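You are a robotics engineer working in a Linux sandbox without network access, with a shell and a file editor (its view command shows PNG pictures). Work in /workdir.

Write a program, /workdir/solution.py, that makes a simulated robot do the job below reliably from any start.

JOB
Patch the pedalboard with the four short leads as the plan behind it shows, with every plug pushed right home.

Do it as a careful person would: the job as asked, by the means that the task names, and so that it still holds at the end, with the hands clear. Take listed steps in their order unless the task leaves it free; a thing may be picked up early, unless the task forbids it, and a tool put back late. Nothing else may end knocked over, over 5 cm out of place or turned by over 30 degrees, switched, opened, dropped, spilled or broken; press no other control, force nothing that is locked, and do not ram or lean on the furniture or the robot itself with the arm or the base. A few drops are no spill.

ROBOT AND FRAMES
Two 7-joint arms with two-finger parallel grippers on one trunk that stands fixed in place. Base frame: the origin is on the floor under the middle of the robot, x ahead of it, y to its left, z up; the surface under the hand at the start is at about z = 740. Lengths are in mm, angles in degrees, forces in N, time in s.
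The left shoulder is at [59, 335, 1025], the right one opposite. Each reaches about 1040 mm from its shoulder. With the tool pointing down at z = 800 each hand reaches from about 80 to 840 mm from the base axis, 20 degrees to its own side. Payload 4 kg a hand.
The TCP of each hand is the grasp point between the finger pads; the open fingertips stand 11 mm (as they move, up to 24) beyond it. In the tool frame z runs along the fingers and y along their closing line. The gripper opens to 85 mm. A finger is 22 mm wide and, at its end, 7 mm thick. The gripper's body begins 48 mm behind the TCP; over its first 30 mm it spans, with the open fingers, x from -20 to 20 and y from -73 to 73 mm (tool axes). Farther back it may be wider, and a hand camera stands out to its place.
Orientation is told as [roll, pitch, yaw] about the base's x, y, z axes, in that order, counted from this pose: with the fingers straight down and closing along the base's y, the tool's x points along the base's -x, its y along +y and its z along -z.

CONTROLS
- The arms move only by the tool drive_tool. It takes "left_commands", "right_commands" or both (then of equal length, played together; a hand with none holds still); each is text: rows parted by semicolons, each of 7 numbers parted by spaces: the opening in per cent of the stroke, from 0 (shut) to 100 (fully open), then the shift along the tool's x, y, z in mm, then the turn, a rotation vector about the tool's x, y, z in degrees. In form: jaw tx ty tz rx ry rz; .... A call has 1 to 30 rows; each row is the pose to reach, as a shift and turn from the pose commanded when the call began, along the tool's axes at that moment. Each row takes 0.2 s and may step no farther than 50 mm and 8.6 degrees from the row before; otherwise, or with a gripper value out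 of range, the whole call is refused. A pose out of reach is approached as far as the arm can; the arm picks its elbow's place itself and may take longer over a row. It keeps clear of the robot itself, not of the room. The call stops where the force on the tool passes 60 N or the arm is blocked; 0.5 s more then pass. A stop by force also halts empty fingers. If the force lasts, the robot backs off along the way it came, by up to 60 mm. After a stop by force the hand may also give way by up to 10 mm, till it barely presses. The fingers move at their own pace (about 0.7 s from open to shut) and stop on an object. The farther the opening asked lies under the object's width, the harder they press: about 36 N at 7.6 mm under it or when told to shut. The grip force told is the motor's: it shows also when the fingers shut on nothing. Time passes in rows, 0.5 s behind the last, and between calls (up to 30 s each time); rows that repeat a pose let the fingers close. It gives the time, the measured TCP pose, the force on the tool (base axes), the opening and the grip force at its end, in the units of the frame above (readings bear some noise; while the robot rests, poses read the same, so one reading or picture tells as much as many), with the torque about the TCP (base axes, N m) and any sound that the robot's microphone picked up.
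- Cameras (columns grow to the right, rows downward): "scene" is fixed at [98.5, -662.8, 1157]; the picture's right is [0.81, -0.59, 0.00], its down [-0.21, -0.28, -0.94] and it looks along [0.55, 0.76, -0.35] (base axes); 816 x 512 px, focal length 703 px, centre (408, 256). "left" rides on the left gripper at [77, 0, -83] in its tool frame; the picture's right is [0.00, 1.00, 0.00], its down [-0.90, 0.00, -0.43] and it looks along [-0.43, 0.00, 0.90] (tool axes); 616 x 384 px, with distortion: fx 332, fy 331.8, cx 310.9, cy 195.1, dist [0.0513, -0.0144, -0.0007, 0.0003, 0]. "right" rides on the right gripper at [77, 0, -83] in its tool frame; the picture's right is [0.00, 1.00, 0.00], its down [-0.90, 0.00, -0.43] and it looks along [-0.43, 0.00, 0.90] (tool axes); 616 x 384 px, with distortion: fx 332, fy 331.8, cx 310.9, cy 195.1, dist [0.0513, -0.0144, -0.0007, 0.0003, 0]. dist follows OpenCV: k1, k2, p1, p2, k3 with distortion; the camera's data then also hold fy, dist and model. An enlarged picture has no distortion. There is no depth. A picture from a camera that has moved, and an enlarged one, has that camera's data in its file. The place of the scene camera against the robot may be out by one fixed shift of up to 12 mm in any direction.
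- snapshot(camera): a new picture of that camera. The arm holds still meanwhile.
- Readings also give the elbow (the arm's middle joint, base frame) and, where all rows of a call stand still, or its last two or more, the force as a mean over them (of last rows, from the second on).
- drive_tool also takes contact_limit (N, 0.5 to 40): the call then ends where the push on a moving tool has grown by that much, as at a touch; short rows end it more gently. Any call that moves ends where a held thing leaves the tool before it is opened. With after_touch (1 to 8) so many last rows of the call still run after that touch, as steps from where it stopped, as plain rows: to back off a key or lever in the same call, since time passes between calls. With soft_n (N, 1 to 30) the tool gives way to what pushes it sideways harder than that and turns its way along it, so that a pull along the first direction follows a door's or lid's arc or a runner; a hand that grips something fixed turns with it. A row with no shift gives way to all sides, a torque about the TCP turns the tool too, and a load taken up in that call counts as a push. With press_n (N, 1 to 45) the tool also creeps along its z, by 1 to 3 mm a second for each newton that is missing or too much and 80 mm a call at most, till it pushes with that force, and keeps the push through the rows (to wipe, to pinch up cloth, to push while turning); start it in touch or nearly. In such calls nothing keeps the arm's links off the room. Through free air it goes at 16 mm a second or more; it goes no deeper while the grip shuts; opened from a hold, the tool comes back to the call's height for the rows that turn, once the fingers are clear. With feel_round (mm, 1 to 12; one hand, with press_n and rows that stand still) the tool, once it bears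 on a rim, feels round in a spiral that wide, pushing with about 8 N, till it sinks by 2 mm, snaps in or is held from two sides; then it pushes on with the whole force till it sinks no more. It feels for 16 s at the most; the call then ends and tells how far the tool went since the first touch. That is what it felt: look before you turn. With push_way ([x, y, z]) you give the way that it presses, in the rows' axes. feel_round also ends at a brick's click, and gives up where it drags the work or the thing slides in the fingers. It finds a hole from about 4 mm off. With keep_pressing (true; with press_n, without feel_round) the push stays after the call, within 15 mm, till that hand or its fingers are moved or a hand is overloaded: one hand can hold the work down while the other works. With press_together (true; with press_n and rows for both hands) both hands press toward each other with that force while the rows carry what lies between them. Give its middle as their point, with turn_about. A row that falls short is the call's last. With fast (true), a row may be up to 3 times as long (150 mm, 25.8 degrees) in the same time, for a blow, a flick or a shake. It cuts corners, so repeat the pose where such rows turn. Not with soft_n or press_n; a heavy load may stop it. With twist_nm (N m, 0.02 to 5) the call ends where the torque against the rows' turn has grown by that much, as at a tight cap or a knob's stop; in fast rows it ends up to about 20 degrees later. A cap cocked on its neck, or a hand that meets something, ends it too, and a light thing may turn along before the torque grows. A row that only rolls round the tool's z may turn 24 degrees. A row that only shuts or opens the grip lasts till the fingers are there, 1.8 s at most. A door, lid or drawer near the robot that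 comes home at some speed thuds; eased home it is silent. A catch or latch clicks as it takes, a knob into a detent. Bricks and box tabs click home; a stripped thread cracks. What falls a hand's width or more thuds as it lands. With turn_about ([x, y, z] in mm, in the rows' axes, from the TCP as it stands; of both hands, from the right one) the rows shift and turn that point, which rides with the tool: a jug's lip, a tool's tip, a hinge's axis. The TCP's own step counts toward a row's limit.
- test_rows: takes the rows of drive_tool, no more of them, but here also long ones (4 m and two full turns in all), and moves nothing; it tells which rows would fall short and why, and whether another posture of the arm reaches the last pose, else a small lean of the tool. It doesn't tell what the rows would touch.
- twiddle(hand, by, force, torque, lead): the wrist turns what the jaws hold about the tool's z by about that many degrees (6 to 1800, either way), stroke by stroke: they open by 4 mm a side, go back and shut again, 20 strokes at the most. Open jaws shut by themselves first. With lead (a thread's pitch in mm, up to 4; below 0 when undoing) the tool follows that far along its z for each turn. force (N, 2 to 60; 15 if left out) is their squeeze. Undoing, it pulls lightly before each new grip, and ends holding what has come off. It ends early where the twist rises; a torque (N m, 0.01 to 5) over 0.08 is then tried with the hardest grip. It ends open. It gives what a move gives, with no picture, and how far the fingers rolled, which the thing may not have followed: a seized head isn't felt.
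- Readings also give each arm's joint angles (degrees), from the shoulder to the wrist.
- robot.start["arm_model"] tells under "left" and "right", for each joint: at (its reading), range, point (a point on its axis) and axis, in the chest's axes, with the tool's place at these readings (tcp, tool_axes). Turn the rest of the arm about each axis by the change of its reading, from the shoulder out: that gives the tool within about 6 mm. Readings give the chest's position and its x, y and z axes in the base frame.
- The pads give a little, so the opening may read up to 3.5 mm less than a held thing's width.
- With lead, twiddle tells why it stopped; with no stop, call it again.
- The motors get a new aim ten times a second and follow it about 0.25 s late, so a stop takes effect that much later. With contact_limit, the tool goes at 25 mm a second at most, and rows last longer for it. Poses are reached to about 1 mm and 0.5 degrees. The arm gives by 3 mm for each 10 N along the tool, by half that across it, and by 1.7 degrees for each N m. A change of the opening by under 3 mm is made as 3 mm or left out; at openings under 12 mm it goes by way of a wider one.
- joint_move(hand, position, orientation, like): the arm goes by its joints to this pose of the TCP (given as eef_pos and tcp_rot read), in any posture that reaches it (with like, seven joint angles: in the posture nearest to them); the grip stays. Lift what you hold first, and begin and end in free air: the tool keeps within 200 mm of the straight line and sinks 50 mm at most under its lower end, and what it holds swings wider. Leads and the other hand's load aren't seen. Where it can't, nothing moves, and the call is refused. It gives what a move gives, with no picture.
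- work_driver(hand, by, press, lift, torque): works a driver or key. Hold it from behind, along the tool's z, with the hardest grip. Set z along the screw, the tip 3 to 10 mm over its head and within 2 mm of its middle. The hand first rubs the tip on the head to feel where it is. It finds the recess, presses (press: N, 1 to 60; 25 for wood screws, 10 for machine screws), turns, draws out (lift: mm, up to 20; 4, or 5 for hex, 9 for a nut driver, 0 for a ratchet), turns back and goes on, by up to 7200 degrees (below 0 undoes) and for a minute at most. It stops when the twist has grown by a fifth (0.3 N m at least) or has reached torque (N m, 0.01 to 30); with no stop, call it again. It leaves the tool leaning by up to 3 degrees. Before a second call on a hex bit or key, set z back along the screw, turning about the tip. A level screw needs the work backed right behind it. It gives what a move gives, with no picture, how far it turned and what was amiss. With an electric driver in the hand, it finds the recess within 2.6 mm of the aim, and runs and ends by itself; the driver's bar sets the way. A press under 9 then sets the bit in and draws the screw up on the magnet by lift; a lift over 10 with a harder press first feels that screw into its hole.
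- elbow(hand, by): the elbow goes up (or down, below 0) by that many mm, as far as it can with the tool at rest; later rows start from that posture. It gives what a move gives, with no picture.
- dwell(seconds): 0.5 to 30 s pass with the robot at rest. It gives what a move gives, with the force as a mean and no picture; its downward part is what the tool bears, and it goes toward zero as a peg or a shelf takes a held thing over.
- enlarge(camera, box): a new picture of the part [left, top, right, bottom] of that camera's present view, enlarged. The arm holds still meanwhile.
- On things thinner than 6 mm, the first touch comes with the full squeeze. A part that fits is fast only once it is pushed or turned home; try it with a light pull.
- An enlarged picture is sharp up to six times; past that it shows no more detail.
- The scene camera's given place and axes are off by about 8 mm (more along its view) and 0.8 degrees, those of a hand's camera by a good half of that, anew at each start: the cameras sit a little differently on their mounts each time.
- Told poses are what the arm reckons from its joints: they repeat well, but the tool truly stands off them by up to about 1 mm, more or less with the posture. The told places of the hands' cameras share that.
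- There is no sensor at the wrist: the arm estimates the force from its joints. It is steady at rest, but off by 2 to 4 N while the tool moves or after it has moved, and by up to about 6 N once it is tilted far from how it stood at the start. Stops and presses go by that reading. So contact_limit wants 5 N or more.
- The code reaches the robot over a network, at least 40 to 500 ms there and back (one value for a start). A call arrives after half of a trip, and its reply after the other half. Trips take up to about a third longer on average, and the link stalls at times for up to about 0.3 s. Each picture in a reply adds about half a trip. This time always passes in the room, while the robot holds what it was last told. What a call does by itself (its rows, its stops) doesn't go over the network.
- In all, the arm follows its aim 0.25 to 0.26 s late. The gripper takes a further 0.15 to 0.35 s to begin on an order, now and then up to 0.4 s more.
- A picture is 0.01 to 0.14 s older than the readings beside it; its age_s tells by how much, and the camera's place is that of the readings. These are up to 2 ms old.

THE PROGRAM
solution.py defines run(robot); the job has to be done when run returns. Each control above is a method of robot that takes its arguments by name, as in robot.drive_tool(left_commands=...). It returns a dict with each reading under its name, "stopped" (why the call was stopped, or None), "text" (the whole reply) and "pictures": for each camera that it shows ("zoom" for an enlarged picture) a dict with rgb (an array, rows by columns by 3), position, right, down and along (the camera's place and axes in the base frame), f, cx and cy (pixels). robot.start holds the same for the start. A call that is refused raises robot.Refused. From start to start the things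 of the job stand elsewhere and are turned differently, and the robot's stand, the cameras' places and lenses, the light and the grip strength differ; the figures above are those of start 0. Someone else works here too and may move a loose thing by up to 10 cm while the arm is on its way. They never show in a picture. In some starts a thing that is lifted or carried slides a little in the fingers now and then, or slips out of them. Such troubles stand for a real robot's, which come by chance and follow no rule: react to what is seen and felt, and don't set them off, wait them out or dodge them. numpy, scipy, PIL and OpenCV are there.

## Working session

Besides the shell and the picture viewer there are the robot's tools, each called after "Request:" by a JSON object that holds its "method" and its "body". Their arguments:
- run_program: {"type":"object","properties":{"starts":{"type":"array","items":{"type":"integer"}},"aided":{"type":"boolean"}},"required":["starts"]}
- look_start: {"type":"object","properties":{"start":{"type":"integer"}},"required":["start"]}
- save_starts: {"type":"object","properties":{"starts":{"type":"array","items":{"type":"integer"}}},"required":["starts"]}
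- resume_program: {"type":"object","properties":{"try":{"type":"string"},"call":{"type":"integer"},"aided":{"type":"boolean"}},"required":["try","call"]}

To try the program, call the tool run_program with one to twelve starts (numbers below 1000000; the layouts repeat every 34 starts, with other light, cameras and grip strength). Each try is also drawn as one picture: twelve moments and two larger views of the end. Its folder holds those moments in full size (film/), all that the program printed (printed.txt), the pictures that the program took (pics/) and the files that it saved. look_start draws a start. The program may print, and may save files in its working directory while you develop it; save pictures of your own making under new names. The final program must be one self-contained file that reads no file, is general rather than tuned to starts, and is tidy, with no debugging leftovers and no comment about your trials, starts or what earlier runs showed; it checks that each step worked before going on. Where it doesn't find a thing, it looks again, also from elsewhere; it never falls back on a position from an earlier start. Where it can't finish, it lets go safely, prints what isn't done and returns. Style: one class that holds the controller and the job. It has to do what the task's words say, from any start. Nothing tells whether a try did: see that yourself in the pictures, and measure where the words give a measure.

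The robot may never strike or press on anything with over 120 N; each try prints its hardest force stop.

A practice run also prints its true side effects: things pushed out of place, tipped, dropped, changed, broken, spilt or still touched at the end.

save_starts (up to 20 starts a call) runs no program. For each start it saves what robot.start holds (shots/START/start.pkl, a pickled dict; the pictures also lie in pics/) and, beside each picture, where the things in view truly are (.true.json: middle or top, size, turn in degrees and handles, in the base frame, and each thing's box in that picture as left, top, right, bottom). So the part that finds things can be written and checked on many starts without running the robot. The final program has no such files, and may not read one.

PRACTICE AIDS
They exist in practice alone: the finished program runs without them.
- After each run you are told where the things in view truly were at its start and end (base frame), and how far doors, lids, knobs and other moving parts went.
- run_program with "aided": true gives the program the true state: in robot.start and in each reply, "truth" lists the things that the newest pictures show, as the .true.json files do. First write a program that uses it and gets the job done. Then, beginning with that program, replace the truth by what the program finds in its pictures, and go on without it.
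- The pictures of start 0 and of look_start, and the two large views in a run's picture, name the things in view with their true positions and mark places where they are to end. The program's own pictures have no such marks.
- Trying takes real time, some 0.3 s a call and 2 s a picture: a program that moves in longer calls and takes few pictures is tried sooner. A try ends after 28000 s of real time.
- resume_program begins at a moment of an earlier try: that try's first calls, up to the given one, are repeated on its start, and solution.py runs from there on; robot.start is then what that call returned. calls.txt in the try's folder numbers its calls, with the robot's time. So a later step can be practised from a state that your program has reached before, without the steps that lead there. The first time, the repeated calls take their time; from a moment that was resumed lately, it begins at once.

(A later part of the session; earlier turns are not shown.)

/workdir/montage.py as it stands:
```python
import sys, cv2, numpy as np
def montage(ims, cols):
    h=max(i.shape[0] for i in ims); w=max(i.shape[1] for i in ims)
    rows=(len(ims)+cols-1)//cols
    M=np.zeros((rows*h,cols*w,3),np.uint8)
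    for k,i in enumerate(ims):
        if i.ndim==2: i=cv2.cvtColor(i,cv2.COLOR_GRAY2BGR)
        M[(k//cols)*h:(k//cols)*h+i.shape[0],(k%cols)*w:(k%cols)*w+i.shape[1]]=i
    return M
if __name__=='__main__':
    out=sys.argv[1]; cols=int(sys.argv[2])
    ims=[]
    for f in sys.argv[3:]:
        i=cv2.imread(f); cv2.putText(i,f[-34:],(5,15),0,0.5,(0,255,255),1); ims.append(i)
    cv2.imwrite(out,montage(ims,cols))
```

```bash
cd /workdir && grep -n -A3 -E "^(95|96|97|98|99|100|101) " runs/014_start1/detail.txt | cut -c1-250; grep -n -B3 -A3 "60 N" runs/014_start1/detail.txt | cut -c1-330 | head -20
```

```text
173:95 150.1 drive_tool {'contact_limit': 10.0, 'left_commands': 5, 'right_commands': 5}
174-      l [581.9, 177.0, 799.4] [-0.3, -0.1, 90.7] F [-1.5, -0.2, -0.4] 14.1 [6.0, 48.2, -18.2, 84.0, 17.9, 50.5, 59.4]
175-      r [581.3, -208.7, 798.5] [-0.1, 0.3, -90.2] F [-1.2, 0.0, 0.0] 14.1 [3.0, 47.3, -17.0, 85.7, 16.0, 49.4, 64.5]
176:96 153.1 drive_tool {'left_commands': 11, 'right_commands': 11}
177-      l [409.7, 204.8, 770.6] [-0.5, -0.1, 90.7] F [1.1, -0.1, 11.9] 13.7 [9.1, 36.6, -14.7, 120.7, 21.9, 24.7, 48.4]
178-      r [414.8, -180.0, 770.4] [0.4, 0.2, -89.2] F [1.1, -1.8, 10.4] 13.7 [12.7, 37.4, -14.0, 118.0, 19.3, 26.2, 49.5]
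179:97 154.2 drive_tool {'left_commands': 1, 'right_commands': 1}
180-      l [409.5, 204.4, 770.3] [-0.5, -0.3, 90.3] F [5.7, 3.9, 21.0] 13.7 [9.3, 36.7, -14.7, 120.6, 22.1, 24.9, 48.4]
181-      r [412.5, -179.8, 770.6] [0.2, 0.2, -89.2] F [4.4, -0.6, 21.2] 13.7 [12.6, 37.3, -14.1, 118.3, 19.2, 26.2, 49.5]
182:98 155.4 drive_tool {'contact_limit': 8.0, 'left_commands': 1}
183-      l [405.0, 203.4, 764.5] [0.2, -0.2, 90.2] F [-1.5, -0.9, -1.2] 13.7 [9.4, 37.5, -14.7, 120.8, 22.1, 24.5, 48.3]
184-      r [413.8, -179.4, 769.5] [0.2, 0.3, -89.2] F [-1.5, 1.3, -0.1] 13.7 [12.5, 37.5, -14.2, 118.1, 19.3, 26.2, 49.5]
185-      !! stopped in row 1 (left hand): the force on the tool passed its limit at 60 N (the readings are from after the stop); the commanded pose is now the measured one ['stops so far: 1, the hardest at 60 N', 'stopped in row 1 (left hand): the f
186:99 157.0 drive_tool {'left_commands': 2}
187-      l [404.9, 203.5, 764.4] [0.3, -0.2, 90.3] F [-1.6, -1.3, -1.4] 24.4 [9.4, 37.5, -14.7, 120.8, 22.1, 24.6, 48.3]
188-      r [414.0, -179.4, 770.0] [0.2, 0.3, -89.2] F [-1.7, 1.4, -0.1] 13.7 [12.5, 37.5, -14.2, 118.1, 19.3, 26.2, 49.5]
189-      !! None ['stops so far: 1, the hardest at 60 N']
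190:100 158.5 drive_tool {'left_commands': 3}
191-      l [405.4, 202.7, 849.2] [0.2, -0.2, 90.3] F [-1.0, -0.7, 0.9] 24.4 [3.6, 26.9, -22.3, 116.7, 15.8, 39.5, 53.8]
192-      r [413.9, -179.3, 769.9] [0.2, 0.3, -89.2] F [-0.2, 1.3, 0.4] 13.7 [12.5, 37.5, -14.2, 118.1, 19.3, 26.2, 49.5]
193-      !! None ['stops so far: 1, the hardest at 60 N']
194:101 159.5 drive_tool {'contact_limit': 8.0, 'right_commands': 1}
195-      l [405.4, 202.5, 849.0] [0.3, -0.2, 90.3] F [-1.1, -0.7, 0.9] 24.4 [3.6, 27.0, -22.2, 116.6, 15.7, 39.6, 53.8]
196-      r [414.8, -179.4, 768.4] [0.2, 0.3, -89.2] F [-1.3, 1.5, 1.5] 13.7 [12.6, 37.7, -14.1, 118.0, 19.4, 26.0, 49.5]
197-      !! None ['stops so far: 1, the hardest at 60 N']
182-98 155.4 drive_tool {'contact_limit': 8.0, 'left_commands': 1}
183-      l [405.0, 203.4, 764.5] [0.2, -0.2, 90.2] F [-1.5, -0.9, -1.2] 13.7 [9.4, 37.5, -14.7, 120.8, 22.1, 24.5, 48.3]
184-      r [413.8, -179.4, 769.5] [0.2, 0.3, -89.2] F [-1.5, 1.3, -0.1] 13.7 [12.5, 37.5, -14.2, 118.1, 19.3, 26.2, 49.5]
185:      !! stopped in row 1 (left hand): the force on the tool passed its limit at 60 N (the readings are from after the stop); the commanded pose is now the measured one ['stops so far: 1, the hardest at 60 N', 'stopped in row 1 (left hand): the force on the tool passed its limit at 60 N (the readings are from after the stop)
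186-99 157.0 drive_tool {'left_commands': 2}
187-      l [404.9, 203.5, 764.4] [0.3, -0.2, 90.3] F [-1.6, -1.3, -1.4] 24.4 [9.4, 37.5, -14.7, 120.8, 22.1, 24.6, 48.3]
188-      r [414.0, -179.4, 770.0] [0.2, 0.3, -89.2] F [-1.7, 1.4, -0.1] 13.7 [12.5, 37.5, -14.2, 118.1, 19.3, 26.2, 49.5]
189:      !! None ['stops so far: 1, the hardest at 60 N']
190-100 158.5 drive_tool {'left_commands': 3}
191-      l [405.4, 202.7, 849.2] [0.2, -0.2, 90.3] F [-1.0, -0.7, 0.9] 24.4 [3.6, 26.9, -22.3, 116.7, 15.8, 39.5, 53.8]
192-      r [413.9, -179.3, 769.9] [0.2, 0.3, -89.2] F [-0.2, 1.3, 0.4] 13.7 [12.5, 37.5, -14.2, 118.1, 19.3, 26.2, 49.5]
193:      !! None ['stops so far: 1, the hardest at 60 N']
194-101 159.5 drive_tool {'contact_limit': 8.0, 'right_commands': 1}
195-      l [405.4, 202.5, 849.0] [0.3, -0.2, 90.3] F [-1.1, -0.7, 0.9] 24.4 [3.6, 27.0, -22.2, 116.6, 15.7, 39.6, 53.8]
196-      r [414.8, -179.4, 768.4] [0.2, 0.3, -89.2] F [-1.3, 1.5, 1.5] 13.7 [12.6, 37.7, -14.1, 118.0, 19.4, 26.0, 49.5]
197:      !! None ['stops so far: 1, the hardest at 60 N']
198-102 161.1 drive_tool {'right_commands': 2}
199-      l [405.4, 202.6, 849.0] [0.3, -0.2, 90.3] F [-1.0, -0.7, 1.0] 24.4 [3.6, 26.9, -22.2, 116.6, 15.7, 39.6, 53.8]
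200-      r [415.3, -179.2, 768.3] [0.2, 0.4, -89.3] F [-1.1, 0.3, 3.1] 23.9 [12.4, 37.8, -14.2, 117.9, 19.3, 26.0, 49.6]
201:      !! None ['stops so far: 1, the hardest at 60 N']
```

```bash
cd /workdir && cat cpics.py; python3 cpics.py 014_start1 485 526 4 0.75; ls runs/014_start1/film
```

```text
# pictures of a run between two call numbers: python3 cpics.py run a b cols [scale]
import sys,os,cv2,json,re
from montage import montage
run,a,b,cols=sys.argv[1],int(sys.argv[2]),int(sys.argv[3]),int(sys.argv[4]); sc=float(sys.argv[5]) if len(sys.argv)>5 else .75
calls=[l for l in open(f'runs/{run}/calls.txt') if re.match(r'\s*\d+',l)]
shots=[int(re.match(r'\s*(\d+)',l).group(1)) for l in calls if 'snapshot' in l or 'enlarge' in l]
fs=sorted(f for f in os.listdir(f'runs/{run}/pics') if f.endswith('.png') and not f.startswith('000'))
assert len(fs)==len(shots),(len(fs),len(shots))
ims=[]
for n,f in zip(shots,fs):
    if a<=n<=b:
        i=cv2.resize(cv2.imread(f'runs/{run}/pics/'+f)[::-1,::-1],None,fx=sc,fy=sc,interpolation=cv2.INTER_AREA); cv2.putText(i,f'{run} call {n} {f[:-4]}',(4,14),0,.45,(0,255,255),1); ims.append(i)
cv2.imwrite(sys.argv[6] if len(sys.argv)>6 else 'v/a.png',montage(ims,cols)); print(len(ims))
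12
00_0s.png
01_51s.png
02_91s.png
03_150s.png
04_239s.png
05_336s.png
06_516s.png
07_674s.png
08_836s.png
09_1031s.png
10_1209s.png
11_1476s.png
```

View /workdir/v/a.png

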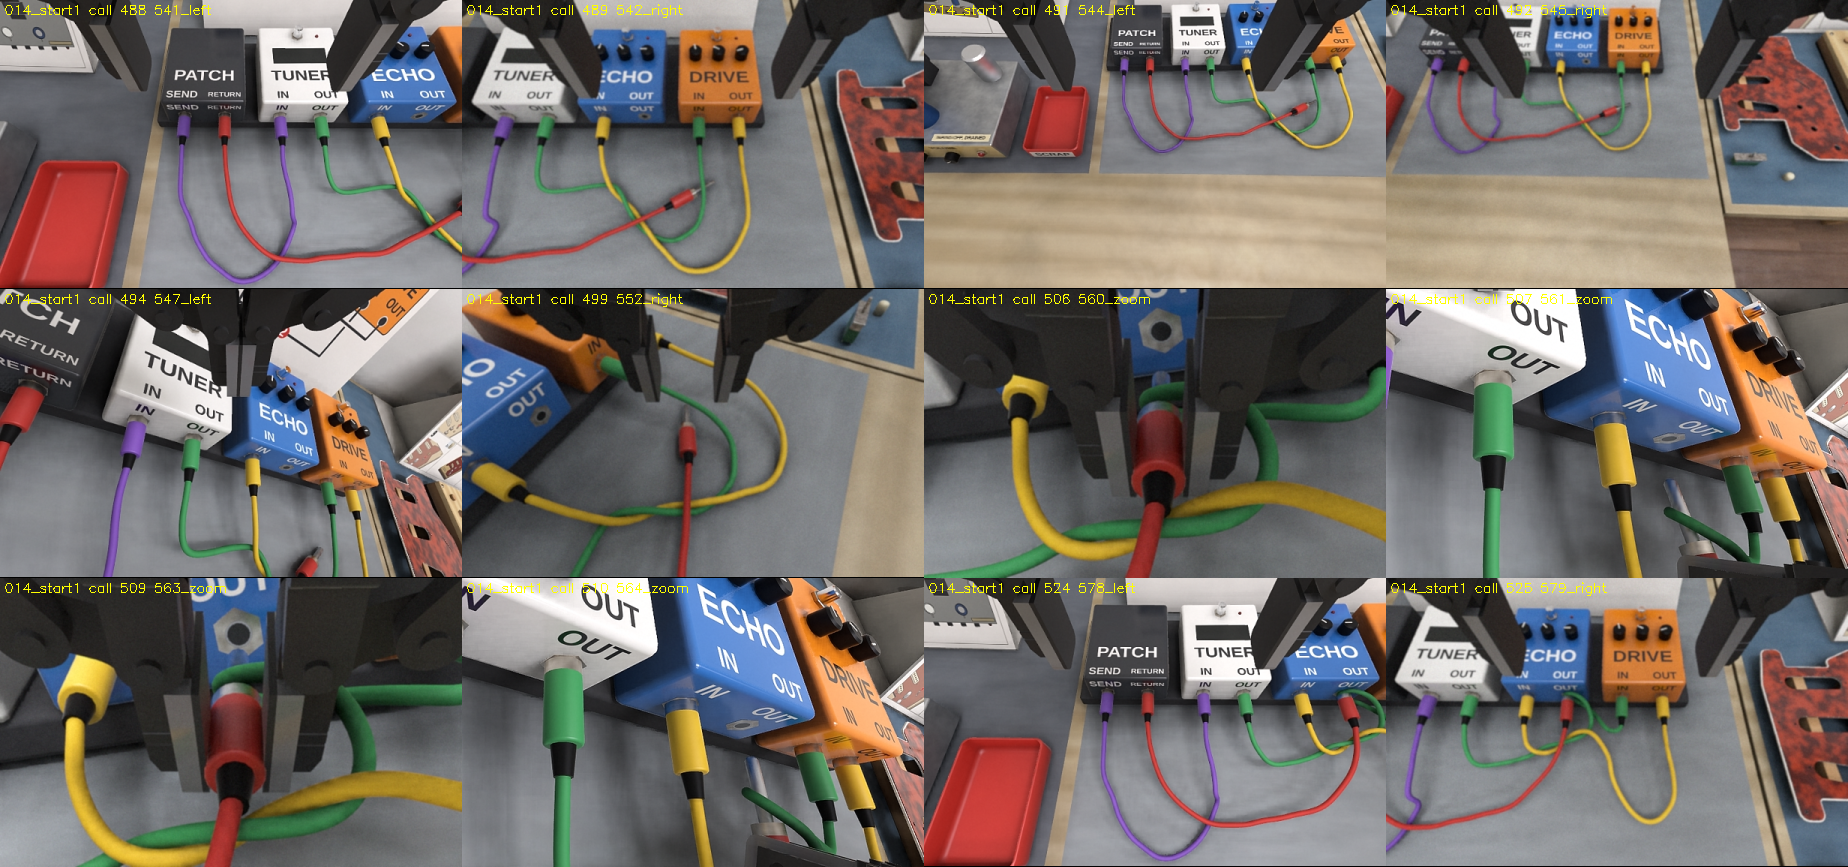

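```bash
cd /workdir && cat src/a_geom.py src/d_hand.py
```

```text
"""Patch a pedalboard with four short leads, as the plan behind it shows."""

from itertools import permutations

import cv2
import numpy as np
from scipy.optimize import least_squares, minimize
from scipy.spatial.transform import Rotation

UP = np.array([0.0, 0.0, 1.0])
TOOL_DOWN = np.diag([-1.0, 1.0, -1.0])
SIDE = {"left": 1, "right": -1}
OTHER = {"left": "right", "right": "left"}

# The robot. OUTLINE: back from the shut fingertips, half the thickness, half the width.
TABLE_GUESS = 740.0
SHOULDER_PLACE, WRIST, LONGEST_STRETCH = np.array([59.0, 335.0, 1025.0]), 309.5, 705.0
POSTURE = [-11, 28, -48, 82, 22, 80, 143]
YAW_MIDDLE, YAW_RANGE = 85.0, 110.0
STROKE, FINGERTIP = 85.0, 24.5
OUTLINE = np.array([[0, 11, 7], [37, 11, 14], [45, 19, 27], [51, 20, 32], [65, 20, 38], [94, 25, 52]])
CAMERA_PLACE = np.array([77.0, 0.0, -83.0])
CAMERA_AXES = np.array([[0, 1, 0], [-0.902, 0, -0.431], [-0.431, 0, 0.902]]).T

# The board's frame lies midway between the sockets: x into the pedals, y left, z up.
SOCKET_HEIGHT = 40.0
PEDAL_Y = (171.0, 57.0, -57.0, -171.0)
PEDAL_HALF_WIDTH, PEDAL_DEPTH, PEDAL_FOOT, PEDAL_TOP = 47.0, 120.0, -20.0, 25.0
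PLATE_HALF_WIDTH = 235.0
SOCKETS = np.array([[0.0, y + dy, 0.0] for y in PEDAL_Y for dy in (24, -24)])
HOLE_RADIUS, NUT_RADIUS = 3.7, 6.8

# The plan card's frame lies in the middle of its row of drawn sockets.
CARD_LEAN, DRAWN_HEIGHT = 19.0, 145.0
DRAWN_PEDALS = (151.0, 50.3, -50.3, -151.0)
DRAWN_HALF_WIDTH, DRAWN_FOOT, DRAWN_TOP = 46.0, -11.0, 62.0

# A plug's frame lies in the middle of its barrel, with x toward the tip.
BARREL_RADIUS, PIN_RADIUS = 7.0, 3.2
BOOT_END, BARREL_END, SHOULDER, TIP = -22.5, 12.5, 17.5, 47.5
CABLE_LENGTH, CABLE_RADIUS = 348.0, 3.0
PLUG_SCORE = 0.55
LEADS = ("red", "yellow", "green", "purple")

# Poses before the board: x, y, height over the table, yaw, pitch, lean.
INSPECTING_POSE, SURVEY_POSE, PARKING_POSE = (-80, 135, 215), (-270, 135, 320), (-270, 290, 320)
MEASURING_POSES = (INSPECTING_POSE, (-70, 150, 130, 0, -25, 0), (-60, 130, 115, -15, -15, 35),
                   (-70, 160, 115, 45, -20, 0), (-90, 200, 110, 90, -10, 0))
READING_POSES = ((-40, 125, 210, -10, -52), (-40, 150, 260, -20, -45), (-90, 125, 190, 0, -50))
LAID_DISTANCES, LAID_HALF_SPAN = (130, 255, 315, 360), 192.0
CLEAR_HEIGHT, HOVER, GRIP_PITCH, HOLDING_FORCES = 125.0, 85.0, -10.0, (36, 31, 26)
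USUAL_HOLD, AIMING_GAP = np.array([-2.0, 0.0, 19.0, 9.5, 0.0]), 16.0

# Hue (degrees) and least chroma in the plane of log(R/G) and log(B/G).
COLOURS = {"red": (-5, 0.55), "yellow": (-80, 0.58), "green": (-145, 0.4),
           "purple": (62, 0.38), "orange": (-66, 0.8), "blue": (144, 0.5)}


def require(condition, trouble):
    if not condition:
        raise RuntimeError(trouble)


def turn(axes, angles):
    return Rotation.from_euler(axes, angles, degrees=True).as_matrix()


def unit(vector):
    return vector / np.linalg.norm(vector, axis=-1, keepdims=True)


def grid(*axes):
    """All combinations of the given values, one in each row."""
    return np.stack(np.meshgrid(*axes, indexing="ij"), -1).reshape(-1, len(axes)).astype(float)


def place(poses, points):
    """Points of a level frame in the base frame, for poses (x, y, z, yaw)."""
    poses = np.asarray(poses, float)[..., None, :]
    points = np.atleast_2d(points)
    cos, sin = np.cos(np.radians(poses[..., 3])), np.sin(np.radians(poses[..., 3]))
    x, y, z = points[..., 0], points[..., 1], points[..., 2]
    return poses[..., :3] + np.stack([cos * x - sin * y, sin * x + cos * y, z + 0 * cos], -1)


def within(pose, points):
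    """Base-frame points in the level frame (x, y, z, yaw)."""
    return (np.asarray(points, float) - pose[:3]) @ turn("z", pose[3])


# ---------------------------------------------------------------- pictures

def make_view(picture, hand):
    """A picture as an ideal pinhole view, with its camera as the robot tells it."""
    focal = np.array([picture["f"], picture.get("fy", picture["f"])], float)
    centre = np.array([picture["cx"], picture["cy"]], float) - 0.5
    rgb = np.ascontiguousarray(picture["rgb"])
    if picture.get("dist") is not None:
        matrix = np.array([[focal[0], 0, centre[0]], [0, focal[1], centre[1]], [0, 0, 1]])
        maps = cv2.initUndistortRectifyMap(matrix, np.array(picture["dist"], float), None, matrix,
                                           rgb.shape[1::-1], cv2.CV_32FC1)
        rgb = cv2.remap(rgb, *maps, cv2.INTER_CUBIC, borderMode=cv2.BORDER_REPLICATE)
    axes = np.array([picture["right"], picture["down"], picture["along"]], float).T
    return {"rgb": rgb.astype(np.float32), "focal": focal, "centre": centre, "hand": hand,
            "eye": np.array(picture["position"], float), "axes": axes, "maps": {}}


def remount(view, mount):
    """The view with its camera shifted (mm) and turned (degrees) in its own axes."""
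    twist = Rotation.from_rotvec(mount[3:], degrees=True).as_matrix()
    return dict(view, eye=view["eye"] + view["axes"] @ mount[:3], axes=view["axes"] @ twist)


def project(view, points):
    local = (points - view["eye"]) @ view["axes"]
    return local[..., :2] / np.maximum(local[..., 2:], 1e-3) * view["focal"] + view["centre"]


def in_picture(view, points, border=0):
    pixels = project(view, points)
    size = np.array(view["rgb"].shape[1::-1])
    return ((pixels >= border) & (pixels <= size - 1 - border)).all(-1)


def read_pixels(image, pixels):
    """Interpolated values of an image at any array of pixels; zero outside it."""
    flat = np.clip(pixels.reshape(-1, 2), -9, 9999).astype(np.float32)
    padded = np.concatenate([flat, np.zeros((-len(flat) % 512, 2), np.float32)])
    values = cv2.remap(image, padded.reshape(-1, 512, 2), None, cv2.INTER_LINEAR)
    return values.reshape(len(padded), -1)[:len(flat)].reshape(pixels.shape[:-1] + image.shape[2:])


def sample(view, image, points):
    return read_pixels(image, project(view, points))


def colour_map(view, name):
    """How surely each pixel has the named colour, from 0 to 1."""
    if name not in view["maps"]:
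        log = np.log(cv2.GaussianBlur(view["rgb"], (0, 0), 0.7) + 8)
        a, b = log[..., 0] - log[..., 1], log[..., 2] - log[..., 1]
        hue, least = COLOURS[name]
        off = np.abs((np.degrees(np.arctan2(b, a)) - hue + 180) % 360 - 180)
        strong = np.clip((np.hypot(a, b) - least) / 0.3 + 0.5, 0, 1)
        view["maps"][name] = (strong * np.clip((32 - off) / 12, 0, 1)).astype(np.float32)
    return view["maps"][name]


def tint_at(views, colours, points):
    """How surely any of the views shows one of these colours at the points."""
    return np.max([sample(view, colour_map(view, colour), points) for view in views for colour in colours], 0)


def brightness(view):
    if "light" not in view["maps"]:
        view["maps"]["light"] = np.log(cv2.GaussianBlur(view["rgb"].mean(2), (0, 0), 0.7) + 8)
    return view["maps"]["light"]


# ---------------------------------------------------------------- hands
# A hand's pose is (x, y, z, yaw, pitch, lean): it leans to the left of the way it heads.

def attitude(pose):
    return turn("ZXY", [pose[3], -pose[5], pose[4]]) @ TOOL_DOWN


def own_yaw(hand, yaw):
    """The same heading, as near as can be to the middle of that wrist's range."""
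    middle = YAW_MIDDLE * SIDE[hand]
    return (yaw - middle + 180) % 360 - 180 + middle


def hand_pose(point, in_tool, angles):
    """The pose that brings a point of the tool to a point of the room."""
    pose = np.concatenate([point, angles])
    pose[:3] -= attitude(pose) @ in_tool
    return pose


def shifted(pose, shift):
    return pose + np.append(shift, [0, 0, 0])


def raised(pose, height):
    return shifted(pose, height * UP)


def drawn_back(pose, distance):
    """The pose, moved back along its fingers."""
    return shifted(pose, -distance * attitude(pose)[:, 2])


def on_held_plug(hold, along):
    """A point on a held plug's axis, in the tool's frame."""
    return hold[:3] + along * held_axis(hold)


def can_turn_to(hand, heading):
    return abs(own_yaw(hand, heading) - YAW_MIDDLE * SIDE[hand]) <= YAW_RANGE


def hand_for(socket, wish):
    """The hand that plugs into a socket. At the outer pedals only one leaves the other room to hold on."""
    y = SOCKETS[socket, 1]
    return wish if abs(y) < 100 else "left" if y > 0 else "right"


def stretch(hand, pose):
    """The distance from the shoulder to the wrist."""
    wrist = pose[:3] - WRIST * attitude(pose)[:, 2]
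    return np.linalg.norm(wrist - SHOULDER_PLACE * [1, SIDE[hand], 1])


def room_from_board(board, filled, pose, opening):
    """The gap between the gripper and the pedalboard with the plugs in its filled sockets."""
    outline = np.array([np.interp(np.arange(0, 95, 3), OUTLINE[:, 0], column) for column in OUTLINE.T]).T
    corners = [[x * thick, y * (wide + opening / 2), FINGERTIP - back]
               for back, thick, wide in outline for x in (-1, 0, 1) for y in np.linspace(-1, 1, 7)]
    x, y, z = within(board, pose[:3] + corners @ attitude(pose).T).T
    blocks = [(0, 0, PEDAL_Y[0] + PEDAL_HALF_WIDTH, PEDAL_TOP), (0, 0, PLATE_HALF_WIDTH, PEDAL_FOOT)]
    blocks += [(BOOT_END - SHOULDER, SOCKETS[socket, 1], BARREL_RADIUS, BARREL_RADIUS) for socket in filled]
    return min(np.max([front - x, np.abs(y - middle) - half, z - top], 0).min() for front, middle, half, top in blocks)


def lowest_corner(angles, opening):
    """How far the fingertips' lowest corner lies under the tool centre point."""
    axes = attitude(np.append([0, 0, 0], angles))
    return np.abs(axes[2]) @ [OUTLINE[0, 1], OUTLINE[0, 2] + opening / 2, FINGERTIP]
```

```bash
cd /workdir && cat src/c_plug.py
```

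```text
# ---------------------------------------------------------------- plugs

def on_plug(view, middles, axes, marks):
    """Pixels of marks (along, radius, angle from the camera's side) on many plugs."""
    middles, axes = np.atleast_2d(middles)[:, None], np.atleast_2d(axes)[:, None]
    beside = unit(np.cross(axes, view["eye"] - middles))
    facing = np.cross(beside, axes)
    along, radius, angle = marks[:, :1], marks[:, 1:2], np.radians(marks[:, 2:])
    return project(view, middles + along * axes + radius * (np.cos(angle) * facing + np.sin(angle) * beside))


def heading_axis(heading):
    heading = np.radians(heading)
    return np.stack([np.cos(heading), np.sin(heading), 0 * heading], -1)


def plug_score(view, colour, middles, axes):
    """How well plugs at these places match the picture: about 1 at best."""
    def mean(image, *marks):
        return read_pixels(image, on_plug(view, middles, axes, grid(*marks))).mean(1)

    tint, light = colour_map(view, colour), brightness(view)
    along, round_it = np.linspace(-11, 11, 6), [-45, 0, 45]
    barrel = mean(tint, along, [BARREL_RADIUS], [-55, -25, 25, 55])
    flanks = mean(tint, along, [BARREL_RADIUS + 2], [-90, 90])
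    flanks += mean(tint, np.linspace(-10, 40, 8), [14, 20], [-90, 90])
    ends = (mean(tint, [14.5, 16.5], [BARREL_RADIUS], round_it) + mean(tint, [-17, -19], [4], round_it)) / 2
    cable = mean(tint, [-27, -31], [0], [0]) - mean(tint, [27, 35], [0], [0])
    boot = mean(light, [15, 16], [BARREL_RADIUS], round_it) - mean(light, [-17, -19], [4], round_it)
    return 0.7 * (barrel - flanks - 0.6 * ends) + 0.15 * cable + 0.15 * np.clip(boot, -1, 1)


def fit_lying_plug(view, colour, middle):
    """Score and pose (x, y, z, heading) of the plug that lies about there."""
    poses = np.append(middle, 0) + grid([-4, 0, 4], [-4, 0, 4], [0], np.arange(-180, 180, 12))
    for step in (1.6, 0.6, 0.25):
        score = plug_score(view, colour, poses[:, :3], heading_axis(poses[:, 3]))
        shifts = np.arange(-3, 4) * step
        poses = poses[score.argmax()] + grid(shifts, shifts, [0], shifts * 3)
    score = plug_score(view, colour, poses[:, :3], heading_axis(poses[:, 3]))
    return score.max(), poses[score > score.max() - 0.01].mean(0)


def find_plugs(view, colour, table):
    """Scores and poses of all that looks like a plug of this colour on the table."""
    step = 1.5
    xs, ys = np.arange(150, 900, step), np.arange(-600, 600, step)
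    points = grid(xs, ys, [table + BARREL_RADIUS]).reshape(len(xs), len(ys), 3)
    tint = (sample(view, colour_map(view, colour), points) > 0.5).astype(np.uint8)
    depth = cv2.distanceTransform(tint, cv2.DIST_L2, 5) * step
    count, labels, stats, middles = cv2.connectedComponentsWithStats((depth > 4.5).astype(np.uint8))
    found = []
    for label in range(1, count):
        if 30 < stats[label, cv2.CC_STAT_AREA] * step ** 2 < 700:
            column, row = middles[label].round().astype(int)
            score, pose = fit_lying_plug(view, colour, points[row, column])
            if score > PLUG_SCORE and in_picture(view, place(pose, [[-20, 0, 0], [18, 0, 0]])).all():
                found.append((score, pose))
    return found


def outline_score(view, middles, axes, reach):
    """How strongly the picture changes across the outlines of plugs at these places."""
    sides, round_it = [-90, 90], np.linspace(-60, 60, 7)
    lengthwise = np.concatenate([grid(np.linspace(26, 45, 9), [PIN_RADIUS], sides),
                                 grid([-10, -5, 0, 5, 11, 13.5, 15, 16.5], [BARREL_RADIUS], sides),
                                 grid([-21], [3.2], sides), grid([-18], [3.55], sides), grid([-15], [3.9], sides)])
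    rings = np.concatenate([grid([BARREL_END, SHOULDER], [BARREL_RADIUS], round_it),
                            grid([-BARREL_END], [4.2], round_it), grid([BOOT_END], [2.5], round_it),
                            grid([TIP], [1.8], round_it[::2])])
    marks = np.concatenate([lengthwise, rings])
    across = np.concatenate([lengthwise * 0 + [0, reach, 0], rings * 0 + [1.3 * reach, 0, 0]])
    if "root" not in view["maps"]:
        view["maps"]["root"] = np.sqrt(cv2.GaussianBlur(view["rgb"], (0, 0), 1.0).clip(0))
    inner, outer = (read_pixels(view["maps"]["root"], on_plug(view, middles, axes, marks + way * across))
                    for way in (-1, 1))
    contrast = np.linalg.norm(inner - outer, axis=-1)
    return (contrast / (contrast + 2)).mean(1)


def barrel_score(view, colour, middles, axes):
    """How well the barrel's colour begins and ends where it should on such plugs."""
    def tint(*marks):
        return read_pixels(colour_map(view, colour), on_plug(view, middles, axes, grid(*marks))).mean(1)

    return (tint([-11, -6, 0, 6, 11], [BARREL_RADIUS], [-40, 0, 40])
            - tint([14, 16], [BARREL_RADIUS], [-40, 0, 40]) / 2 - tint([-15, -20], [3.5], [0]) / 2)


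def held_axis(holds):
    """A plug's axis in the tool's frame. A hold is its middle there, its tilt and its skew."""
    tilt, skew = np.radians(holds[..., 3]), np.radians(holds[..., 4])
    return np.stack([-np.cos(tilt) * np.cos(skew), np.sin(skew), np.sin(tilt) * np.cos(skew)], -1)


def fit_held_plug(views, colour, origin, axes):
    """Score and hold of the plug in a hand; the first view is that hand's own."""
    def score(holds, reach):
        middles, ways = origin + holds[:, :3] @ axes.T, held_axis(holds) @ axes.T
        outlines = np.mean([outline_score(view, middles, ways, reach) for view in views], 0)
        return outlines + 0.2 * barrel_score(views[0], colour, middles, ways)

    holds = grid(np.arange(-20, 21, 1.5), [0], np.arange(7, 27, 1.5), np.arange(-30, 51, 3), [0])
    fits = []
    for hold in holds[np.argsort(-score(holds, 1.3))[:8]]:
        for step, reach in ((0.8, 1.0), (0.5, 0.7), (0.3, 0.5), (0.2, 0.5)):
            near = hold + step * grid(*[[-1, 0, 1]] * 3, [-2.5, 0, 2.5], [-1.5, 0, 1.5])
            scores = score(near, reach)
            hold = near[scores.argmax()]
        fits.append((scores.max(), hold))
    return max(fits, key=lambda fit: fit[0])


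def fit_seated_plug(view, colour, board, socket):
    """Score of a plug of that colour in a socket, and how far it stands out from home."""
    shifts = grid(np.arange(-8, 28, 0.4), np.arange(-3, 3.5, 1), [0])
    middles = place(board, SOCKETS[socket] - [SHOULDER, 0, 0] - shifts)
    score = barrel_score(view, colour, middles, heading_axis(board[3]))
    return score.max(), shifts[score > score.max() - 0.04, 0].mean()


def caught_at(views, colour, board):
    """Where along the board a lead lies hard against its foot, or None."""
    ys = np.arange(-PLATE_HALF_WIDTH, PLATE_HALF_WIDTH + 1, 5)
    points = place(board, grid([-CABLE_RADIUS], ys, [CABLE_RADIUS - SOCKET_HEIGHT]))
    touching = tint_at(views, [colour], points) > 0.5
    return ys[touching].mean() if touching.any() else None


def trace_cable(views, colour, plug):
    """Poses along a lying plug's cable, each heading toward the plug."""
    pose = np.append(place(plug, [BOOT_END, 0, CABLE_RADIUS - BARREL_RADIUS])[0], plug[3])
    poses = []
    for _ in range(15):
        ways = pose + grid([0], [0], [0], np.arange(-36, 37, 4))
        score = tint_at(views, [colour], place(ways, grid([-5, -10, -15, -20], [0], [0]))).mean(1)
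        if score.max() < 0.4:
            break
        pose = ways[score > score.max() - 0.05].mean(0)
        pose[:3] = place(pose, [-10, 0, 0])[0]
        poses.append(pose)
    return poses


def clutter(views, colour, poses, along, across):
    """How much of the other leads lies in a box round each of these poses."""
    box = grid(np.arange(*along, 4), np.arange(-across, across + 1, 3), [0])
    return tint_at(views, set(LEADS) - {colour}, place(poses, box)).sum(-1)
```

```bash
cd /workdir && cat src/b_1board.py src/b_2plan.py; cat build.sh exp.sh; wc -l src/*
```

```text
# ---------------------------------------------------------------- the board

def socket_response(view, board, socket, reach):
    """How much the face looks like a dark hole in a ring, round where a socket should be."""
    step = 0.25
    ring = np.arange(-NUT_RADIUS, NUT_RADIUS + step, step)
    ring -= ring.mean()
    radius = np.hypot(*np.meshgrid(ring, ring))
    mask = (radius <= NUT_RADIUS).astype(np.float32)
    template = np.clip((radius - HOLE_RADIUS) / 1.2 + 0.5, 0, 1).astype(np.float32)
    shifts = np.arange(-reach, reach + step / 2, step)
    span = np.arange(len(shifts) + len(ring) - 1) * step
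    span -= span.mean()
    points = place(board, SOCKETS[socket] + grid([0], span, span))
    patch = sample(view, np.sqrt(view["rgb"].max(2)), points).reshape(len(span), -1)
    match = cv2.matchTemplate(patch, template, cv2.TM_CCOEFF_NORMED, mask=mask)
    return np.clip(np.nan_to_num(match), -1, 1), shifts


def find_sockets(view, board, sockets, reach, least=0.72):
    """The pixels of those empty sockets that the view shows clearly."""
    sockets = [s for s in sockets if in_picture(view, place(board, SOCKETS[s]), 4)[0]]
    found = {}
    if not sockets:
        return found
    responses, shifts = zip(*(socket_response(view, board, s, reach) for s in sockets))
    shifts = shifts[0]
    total = sum(cv2.dilate(np.maximum(r, 0), np.ones((9, 9))) ** 3 for r in responses)
    i, j = np.unravel_index(total.argmax(), total.shape)
    near = np.hypot(*np.meshgrid(shifts - shifts[i], shifts - shifts[j], indexing="ij")) < 4
    for socket, response in zip(sockets, responses):
        best = response[near].max()
        if best > least:
            weight = np.where(near, np.maximum(response - best + 0.06, 0), 0)
            offset = np.array([0, weight.sum(1) @ shifts, weight.sum(0) @ shifts]) / weight.sum()
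            found[socket] = project(view, place(board, SOCKETS[socket] + offset))[0]
    return found


def pedal_score(views, poses, margin):
    """How well the blue and the orange pedal fill their outlines, for many board poses."""
    half, front, top = PEDAL_HALF_WIDTH, PEDAL_FOOT, PEDAL_TOP
    across, deep = np.linspace(-half + margin, half - margin, 5), np.linspace(8, 110, 5)
    inside = np.concatenate([grid([0], across, [front + margin, top - margin]),
                             grid(deep, [margin - half, half - margin], [top])])
    outside = np.concatenate([grid([-margin], across, [front - margin]),
                              grid([PEDAL_DEPTH + 2 * margin], across, [top]),
                              grid(deep, [-half - margin, half + margin], [top])])
    score = np.zeros(len(poses))
    for view in views:
        for colour, y in (("blue", PEDAL_Y[2]), ("orange", PEDAL_Y[3])):
            image = colour_map(view, colour)
            score += sample(view, image, place(poses, inside + [0, y, 0])).mean(1)
            score -= sample(view, image, place(poses, outside + [0, y, 0])).mean(1)
    return score


def find_board(views, height):
    """The board's rough pose from its coloured pedals, or None."""
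    poses = grid(np.arange(450, 900, 12), np.arange(-330, 330, 12), [height], np.arange(-16, 17, 8))
    for step in (8, 4, 2):
        best = poses[pedal_score(views, poses, step + 2).argmax()]
        shifts = np.arange(-4, 5) * step / 2
        poses = best + grid(shifts, shifts, [0], shifts / 3)
    score = pedal_score(views, poses, 3)
    return poses[score > score.max() - 0.03].mean(0) if score.max() > 0.7 else None


def ray_offsets(view, board, found):
    """How far (mm) the sight lines to the found sockets pass from the board's sockets."""
    points = place(board, SOCKETS[list(found)])
    depth = (points - view["eye"]) @ view["axes"][:, 2]
    return ((project(view, points) - list(found.values())) / view["focal"] * depth[:, None]).ravel()


def calibrate(sights, board):
    """The board's pose and both cameras' true seats, from sockets seen from many sides."""
    def residuals(guess):
        mounts = dict(zip(SIDE, guess[4:].reshape(2, 6)))
        offsets = [ray_offsets(remount(view, mounts[view["hand"]]), guess[:4], found) / 0.4
                   for view, found in sights]
        return np.concatenate(offsets + [guess[4:] / np.tile([4, 4, 4, 0.5, 0.5, 0.5], 2)])

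    fit = least_squares(residuals, np.append(board, np.zeros(12)), loss="soft_l1")
    return fit.x[:4], dict(zip(SIDE, fit.x[4:].reshape(2, 6))), 0.4 * np.median(np.abs(fit.fun))


def follow_board(sights, board):
    """The board's pose, slid and turned on the table to fit the sockets seen."""
    def residuals(change):
        moved = board + np.insert(change, 2, 0)
        offsets = [ray_offsets(view, moved, found) / 0.6 for view, found in sights]
        return np.concatenate(offsets + [change / [8, 8, 0.7]])

    return board + np.insert(least_squares(residuals, np.zeros(3), loss="soft_l1").x, 2, 0)



# ---------------------------------------------------------------- the plan

def on_card(poses, marks):
    """Base-frame points of marks (to the left, up the slope) on the leaning card."""
    lean = np.radians(CARD_LEAN)
    return place(poses, marks @ np.array([[0, 1, 0], [np.sin(lean), 0, np.cos(lean)]]))


def card_score(view, poses, margin):
    """How well the drawn black, blue and orange pedals fill their outlines, for many card poses."""
    def contrast(image, middle):
        inside, outside = (read_pixels(image, project(view, on_card(poses, marks + [middle, 0]))).mean(1)
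                           for marks in (outline(-margin), outline(min(margin, 5))))
        return inside - outside

    def outline(grown):
        sides, ends = [-DRAWN_HALF_WIDTH - grown, DRAWN_HALF_WIDTH + grown], [DRAWN_FOOT - grown, DRAWN_TOP + grown]
        return np.concatenate([grid(sides, [0, 15, 30, 45]), grid([-35, -12, 0, 12, 35], ends)])

    return (contrast(colour_map(view, "blue"), DRAWN_PEDALS[2]) + contrast(colour_map(view, "orange"), DRAWN_PEDALS[3])
            + np.clip(-contrast(brightness(view), DRAWN_PEDALS[0]) / 1.5, 0, 1))


def find_card(view, board):
    """The pose behind the board at which the plan card fits the picture best."""
    row = np.append(place(board, [230, 0, DRAWN_HEIGHT - SOCKET_HEIGHT])[0], board[3])
    poses, margin = row + grid(np.arange(-120, 121, 15), np.arange(-240, 241, 8), np.arange(-32, 33, 8), [0]), 8
    for step in (3, 2, 2, 1, 1, 0.5):
        card = poses[card_score(view, poses, margin).argmax()]
        poses, margin = card + step * grid(*[np.arange(-3, 4)] * 4) * [3, 3, 1, 1], step + 2
    return poses[card_score(view, poses, margin).argmax()]


def read_plan(view, board):
    """The pairs of sockets that the plan's wires join, in the signal's order, or None."""
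    across, down = np.arange(-200, 201), np.arange(DRAWN_FOOT - 5, -110, -1)
    light = sample(view, brightness(view), on_card(find_card(view, board), grid(across, down))).reshape(len(across), -1)
    paper = cv2.dilate(cv2.GaussianBlur(light, (0, 0), 3), np.ones((31, 31)))
    ink = cv2.dilate((light < paper - 0.22).astype(np.uint8), np.ones((15, 9)))
    columns = [round(middle + dy) - across[0] for middle in DRAWN_PEDALS for dy in (23, -23)]
    corners = [np.array([column, ink[column].argmin() - 6]) for column in columns]
    joined = {}
    for (first, begin), (second, end) in permutations(enumerate(corners), 2):
        wire = np.linspace(begin, end, 100).round().astype(int)
        if abs(begin[1] - end[1]) < 9 and begin[1] > 3 and ink[wire[:, 0], wire[:, 1]].mean() > 0.96:
            joined.setdefault(first, []).append(second)
    if [len(ends) for ends in joined.values()] != [1] * len(SOCKETS):
        return None
    pairs, source = [], 0
    for _ in LEADS:
        pairs.append((source, joined[source][0]))
        source = joined[source][0] ^ 1
    return pairs if len(np.unique(pairs)) == len(SOCKETS) else None
#!/bin/bash
cd /workdir
if [ "$1" = final ]; then cat src/[a-y]_*.py > solution.py; else cat src/[a-z]_*.py > solution.py; fi
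python3 -m py_compile solution.py && wc -l solution.py
#!/bin/bash
# builds solution.py with an experiment file appended
cd /workdir; cat src/[a-z]_*.py "$1" > solution.py; python3 -m py_compile solution.py
  158 src/a_geom.py
   97 src/b_1board.py
   55 src/b_2plan.py
  149 src/c_plug.py
   71 src/d_hand.py
  595 src/e_job.py
   55 src/z_dev.py
 1180 total
```

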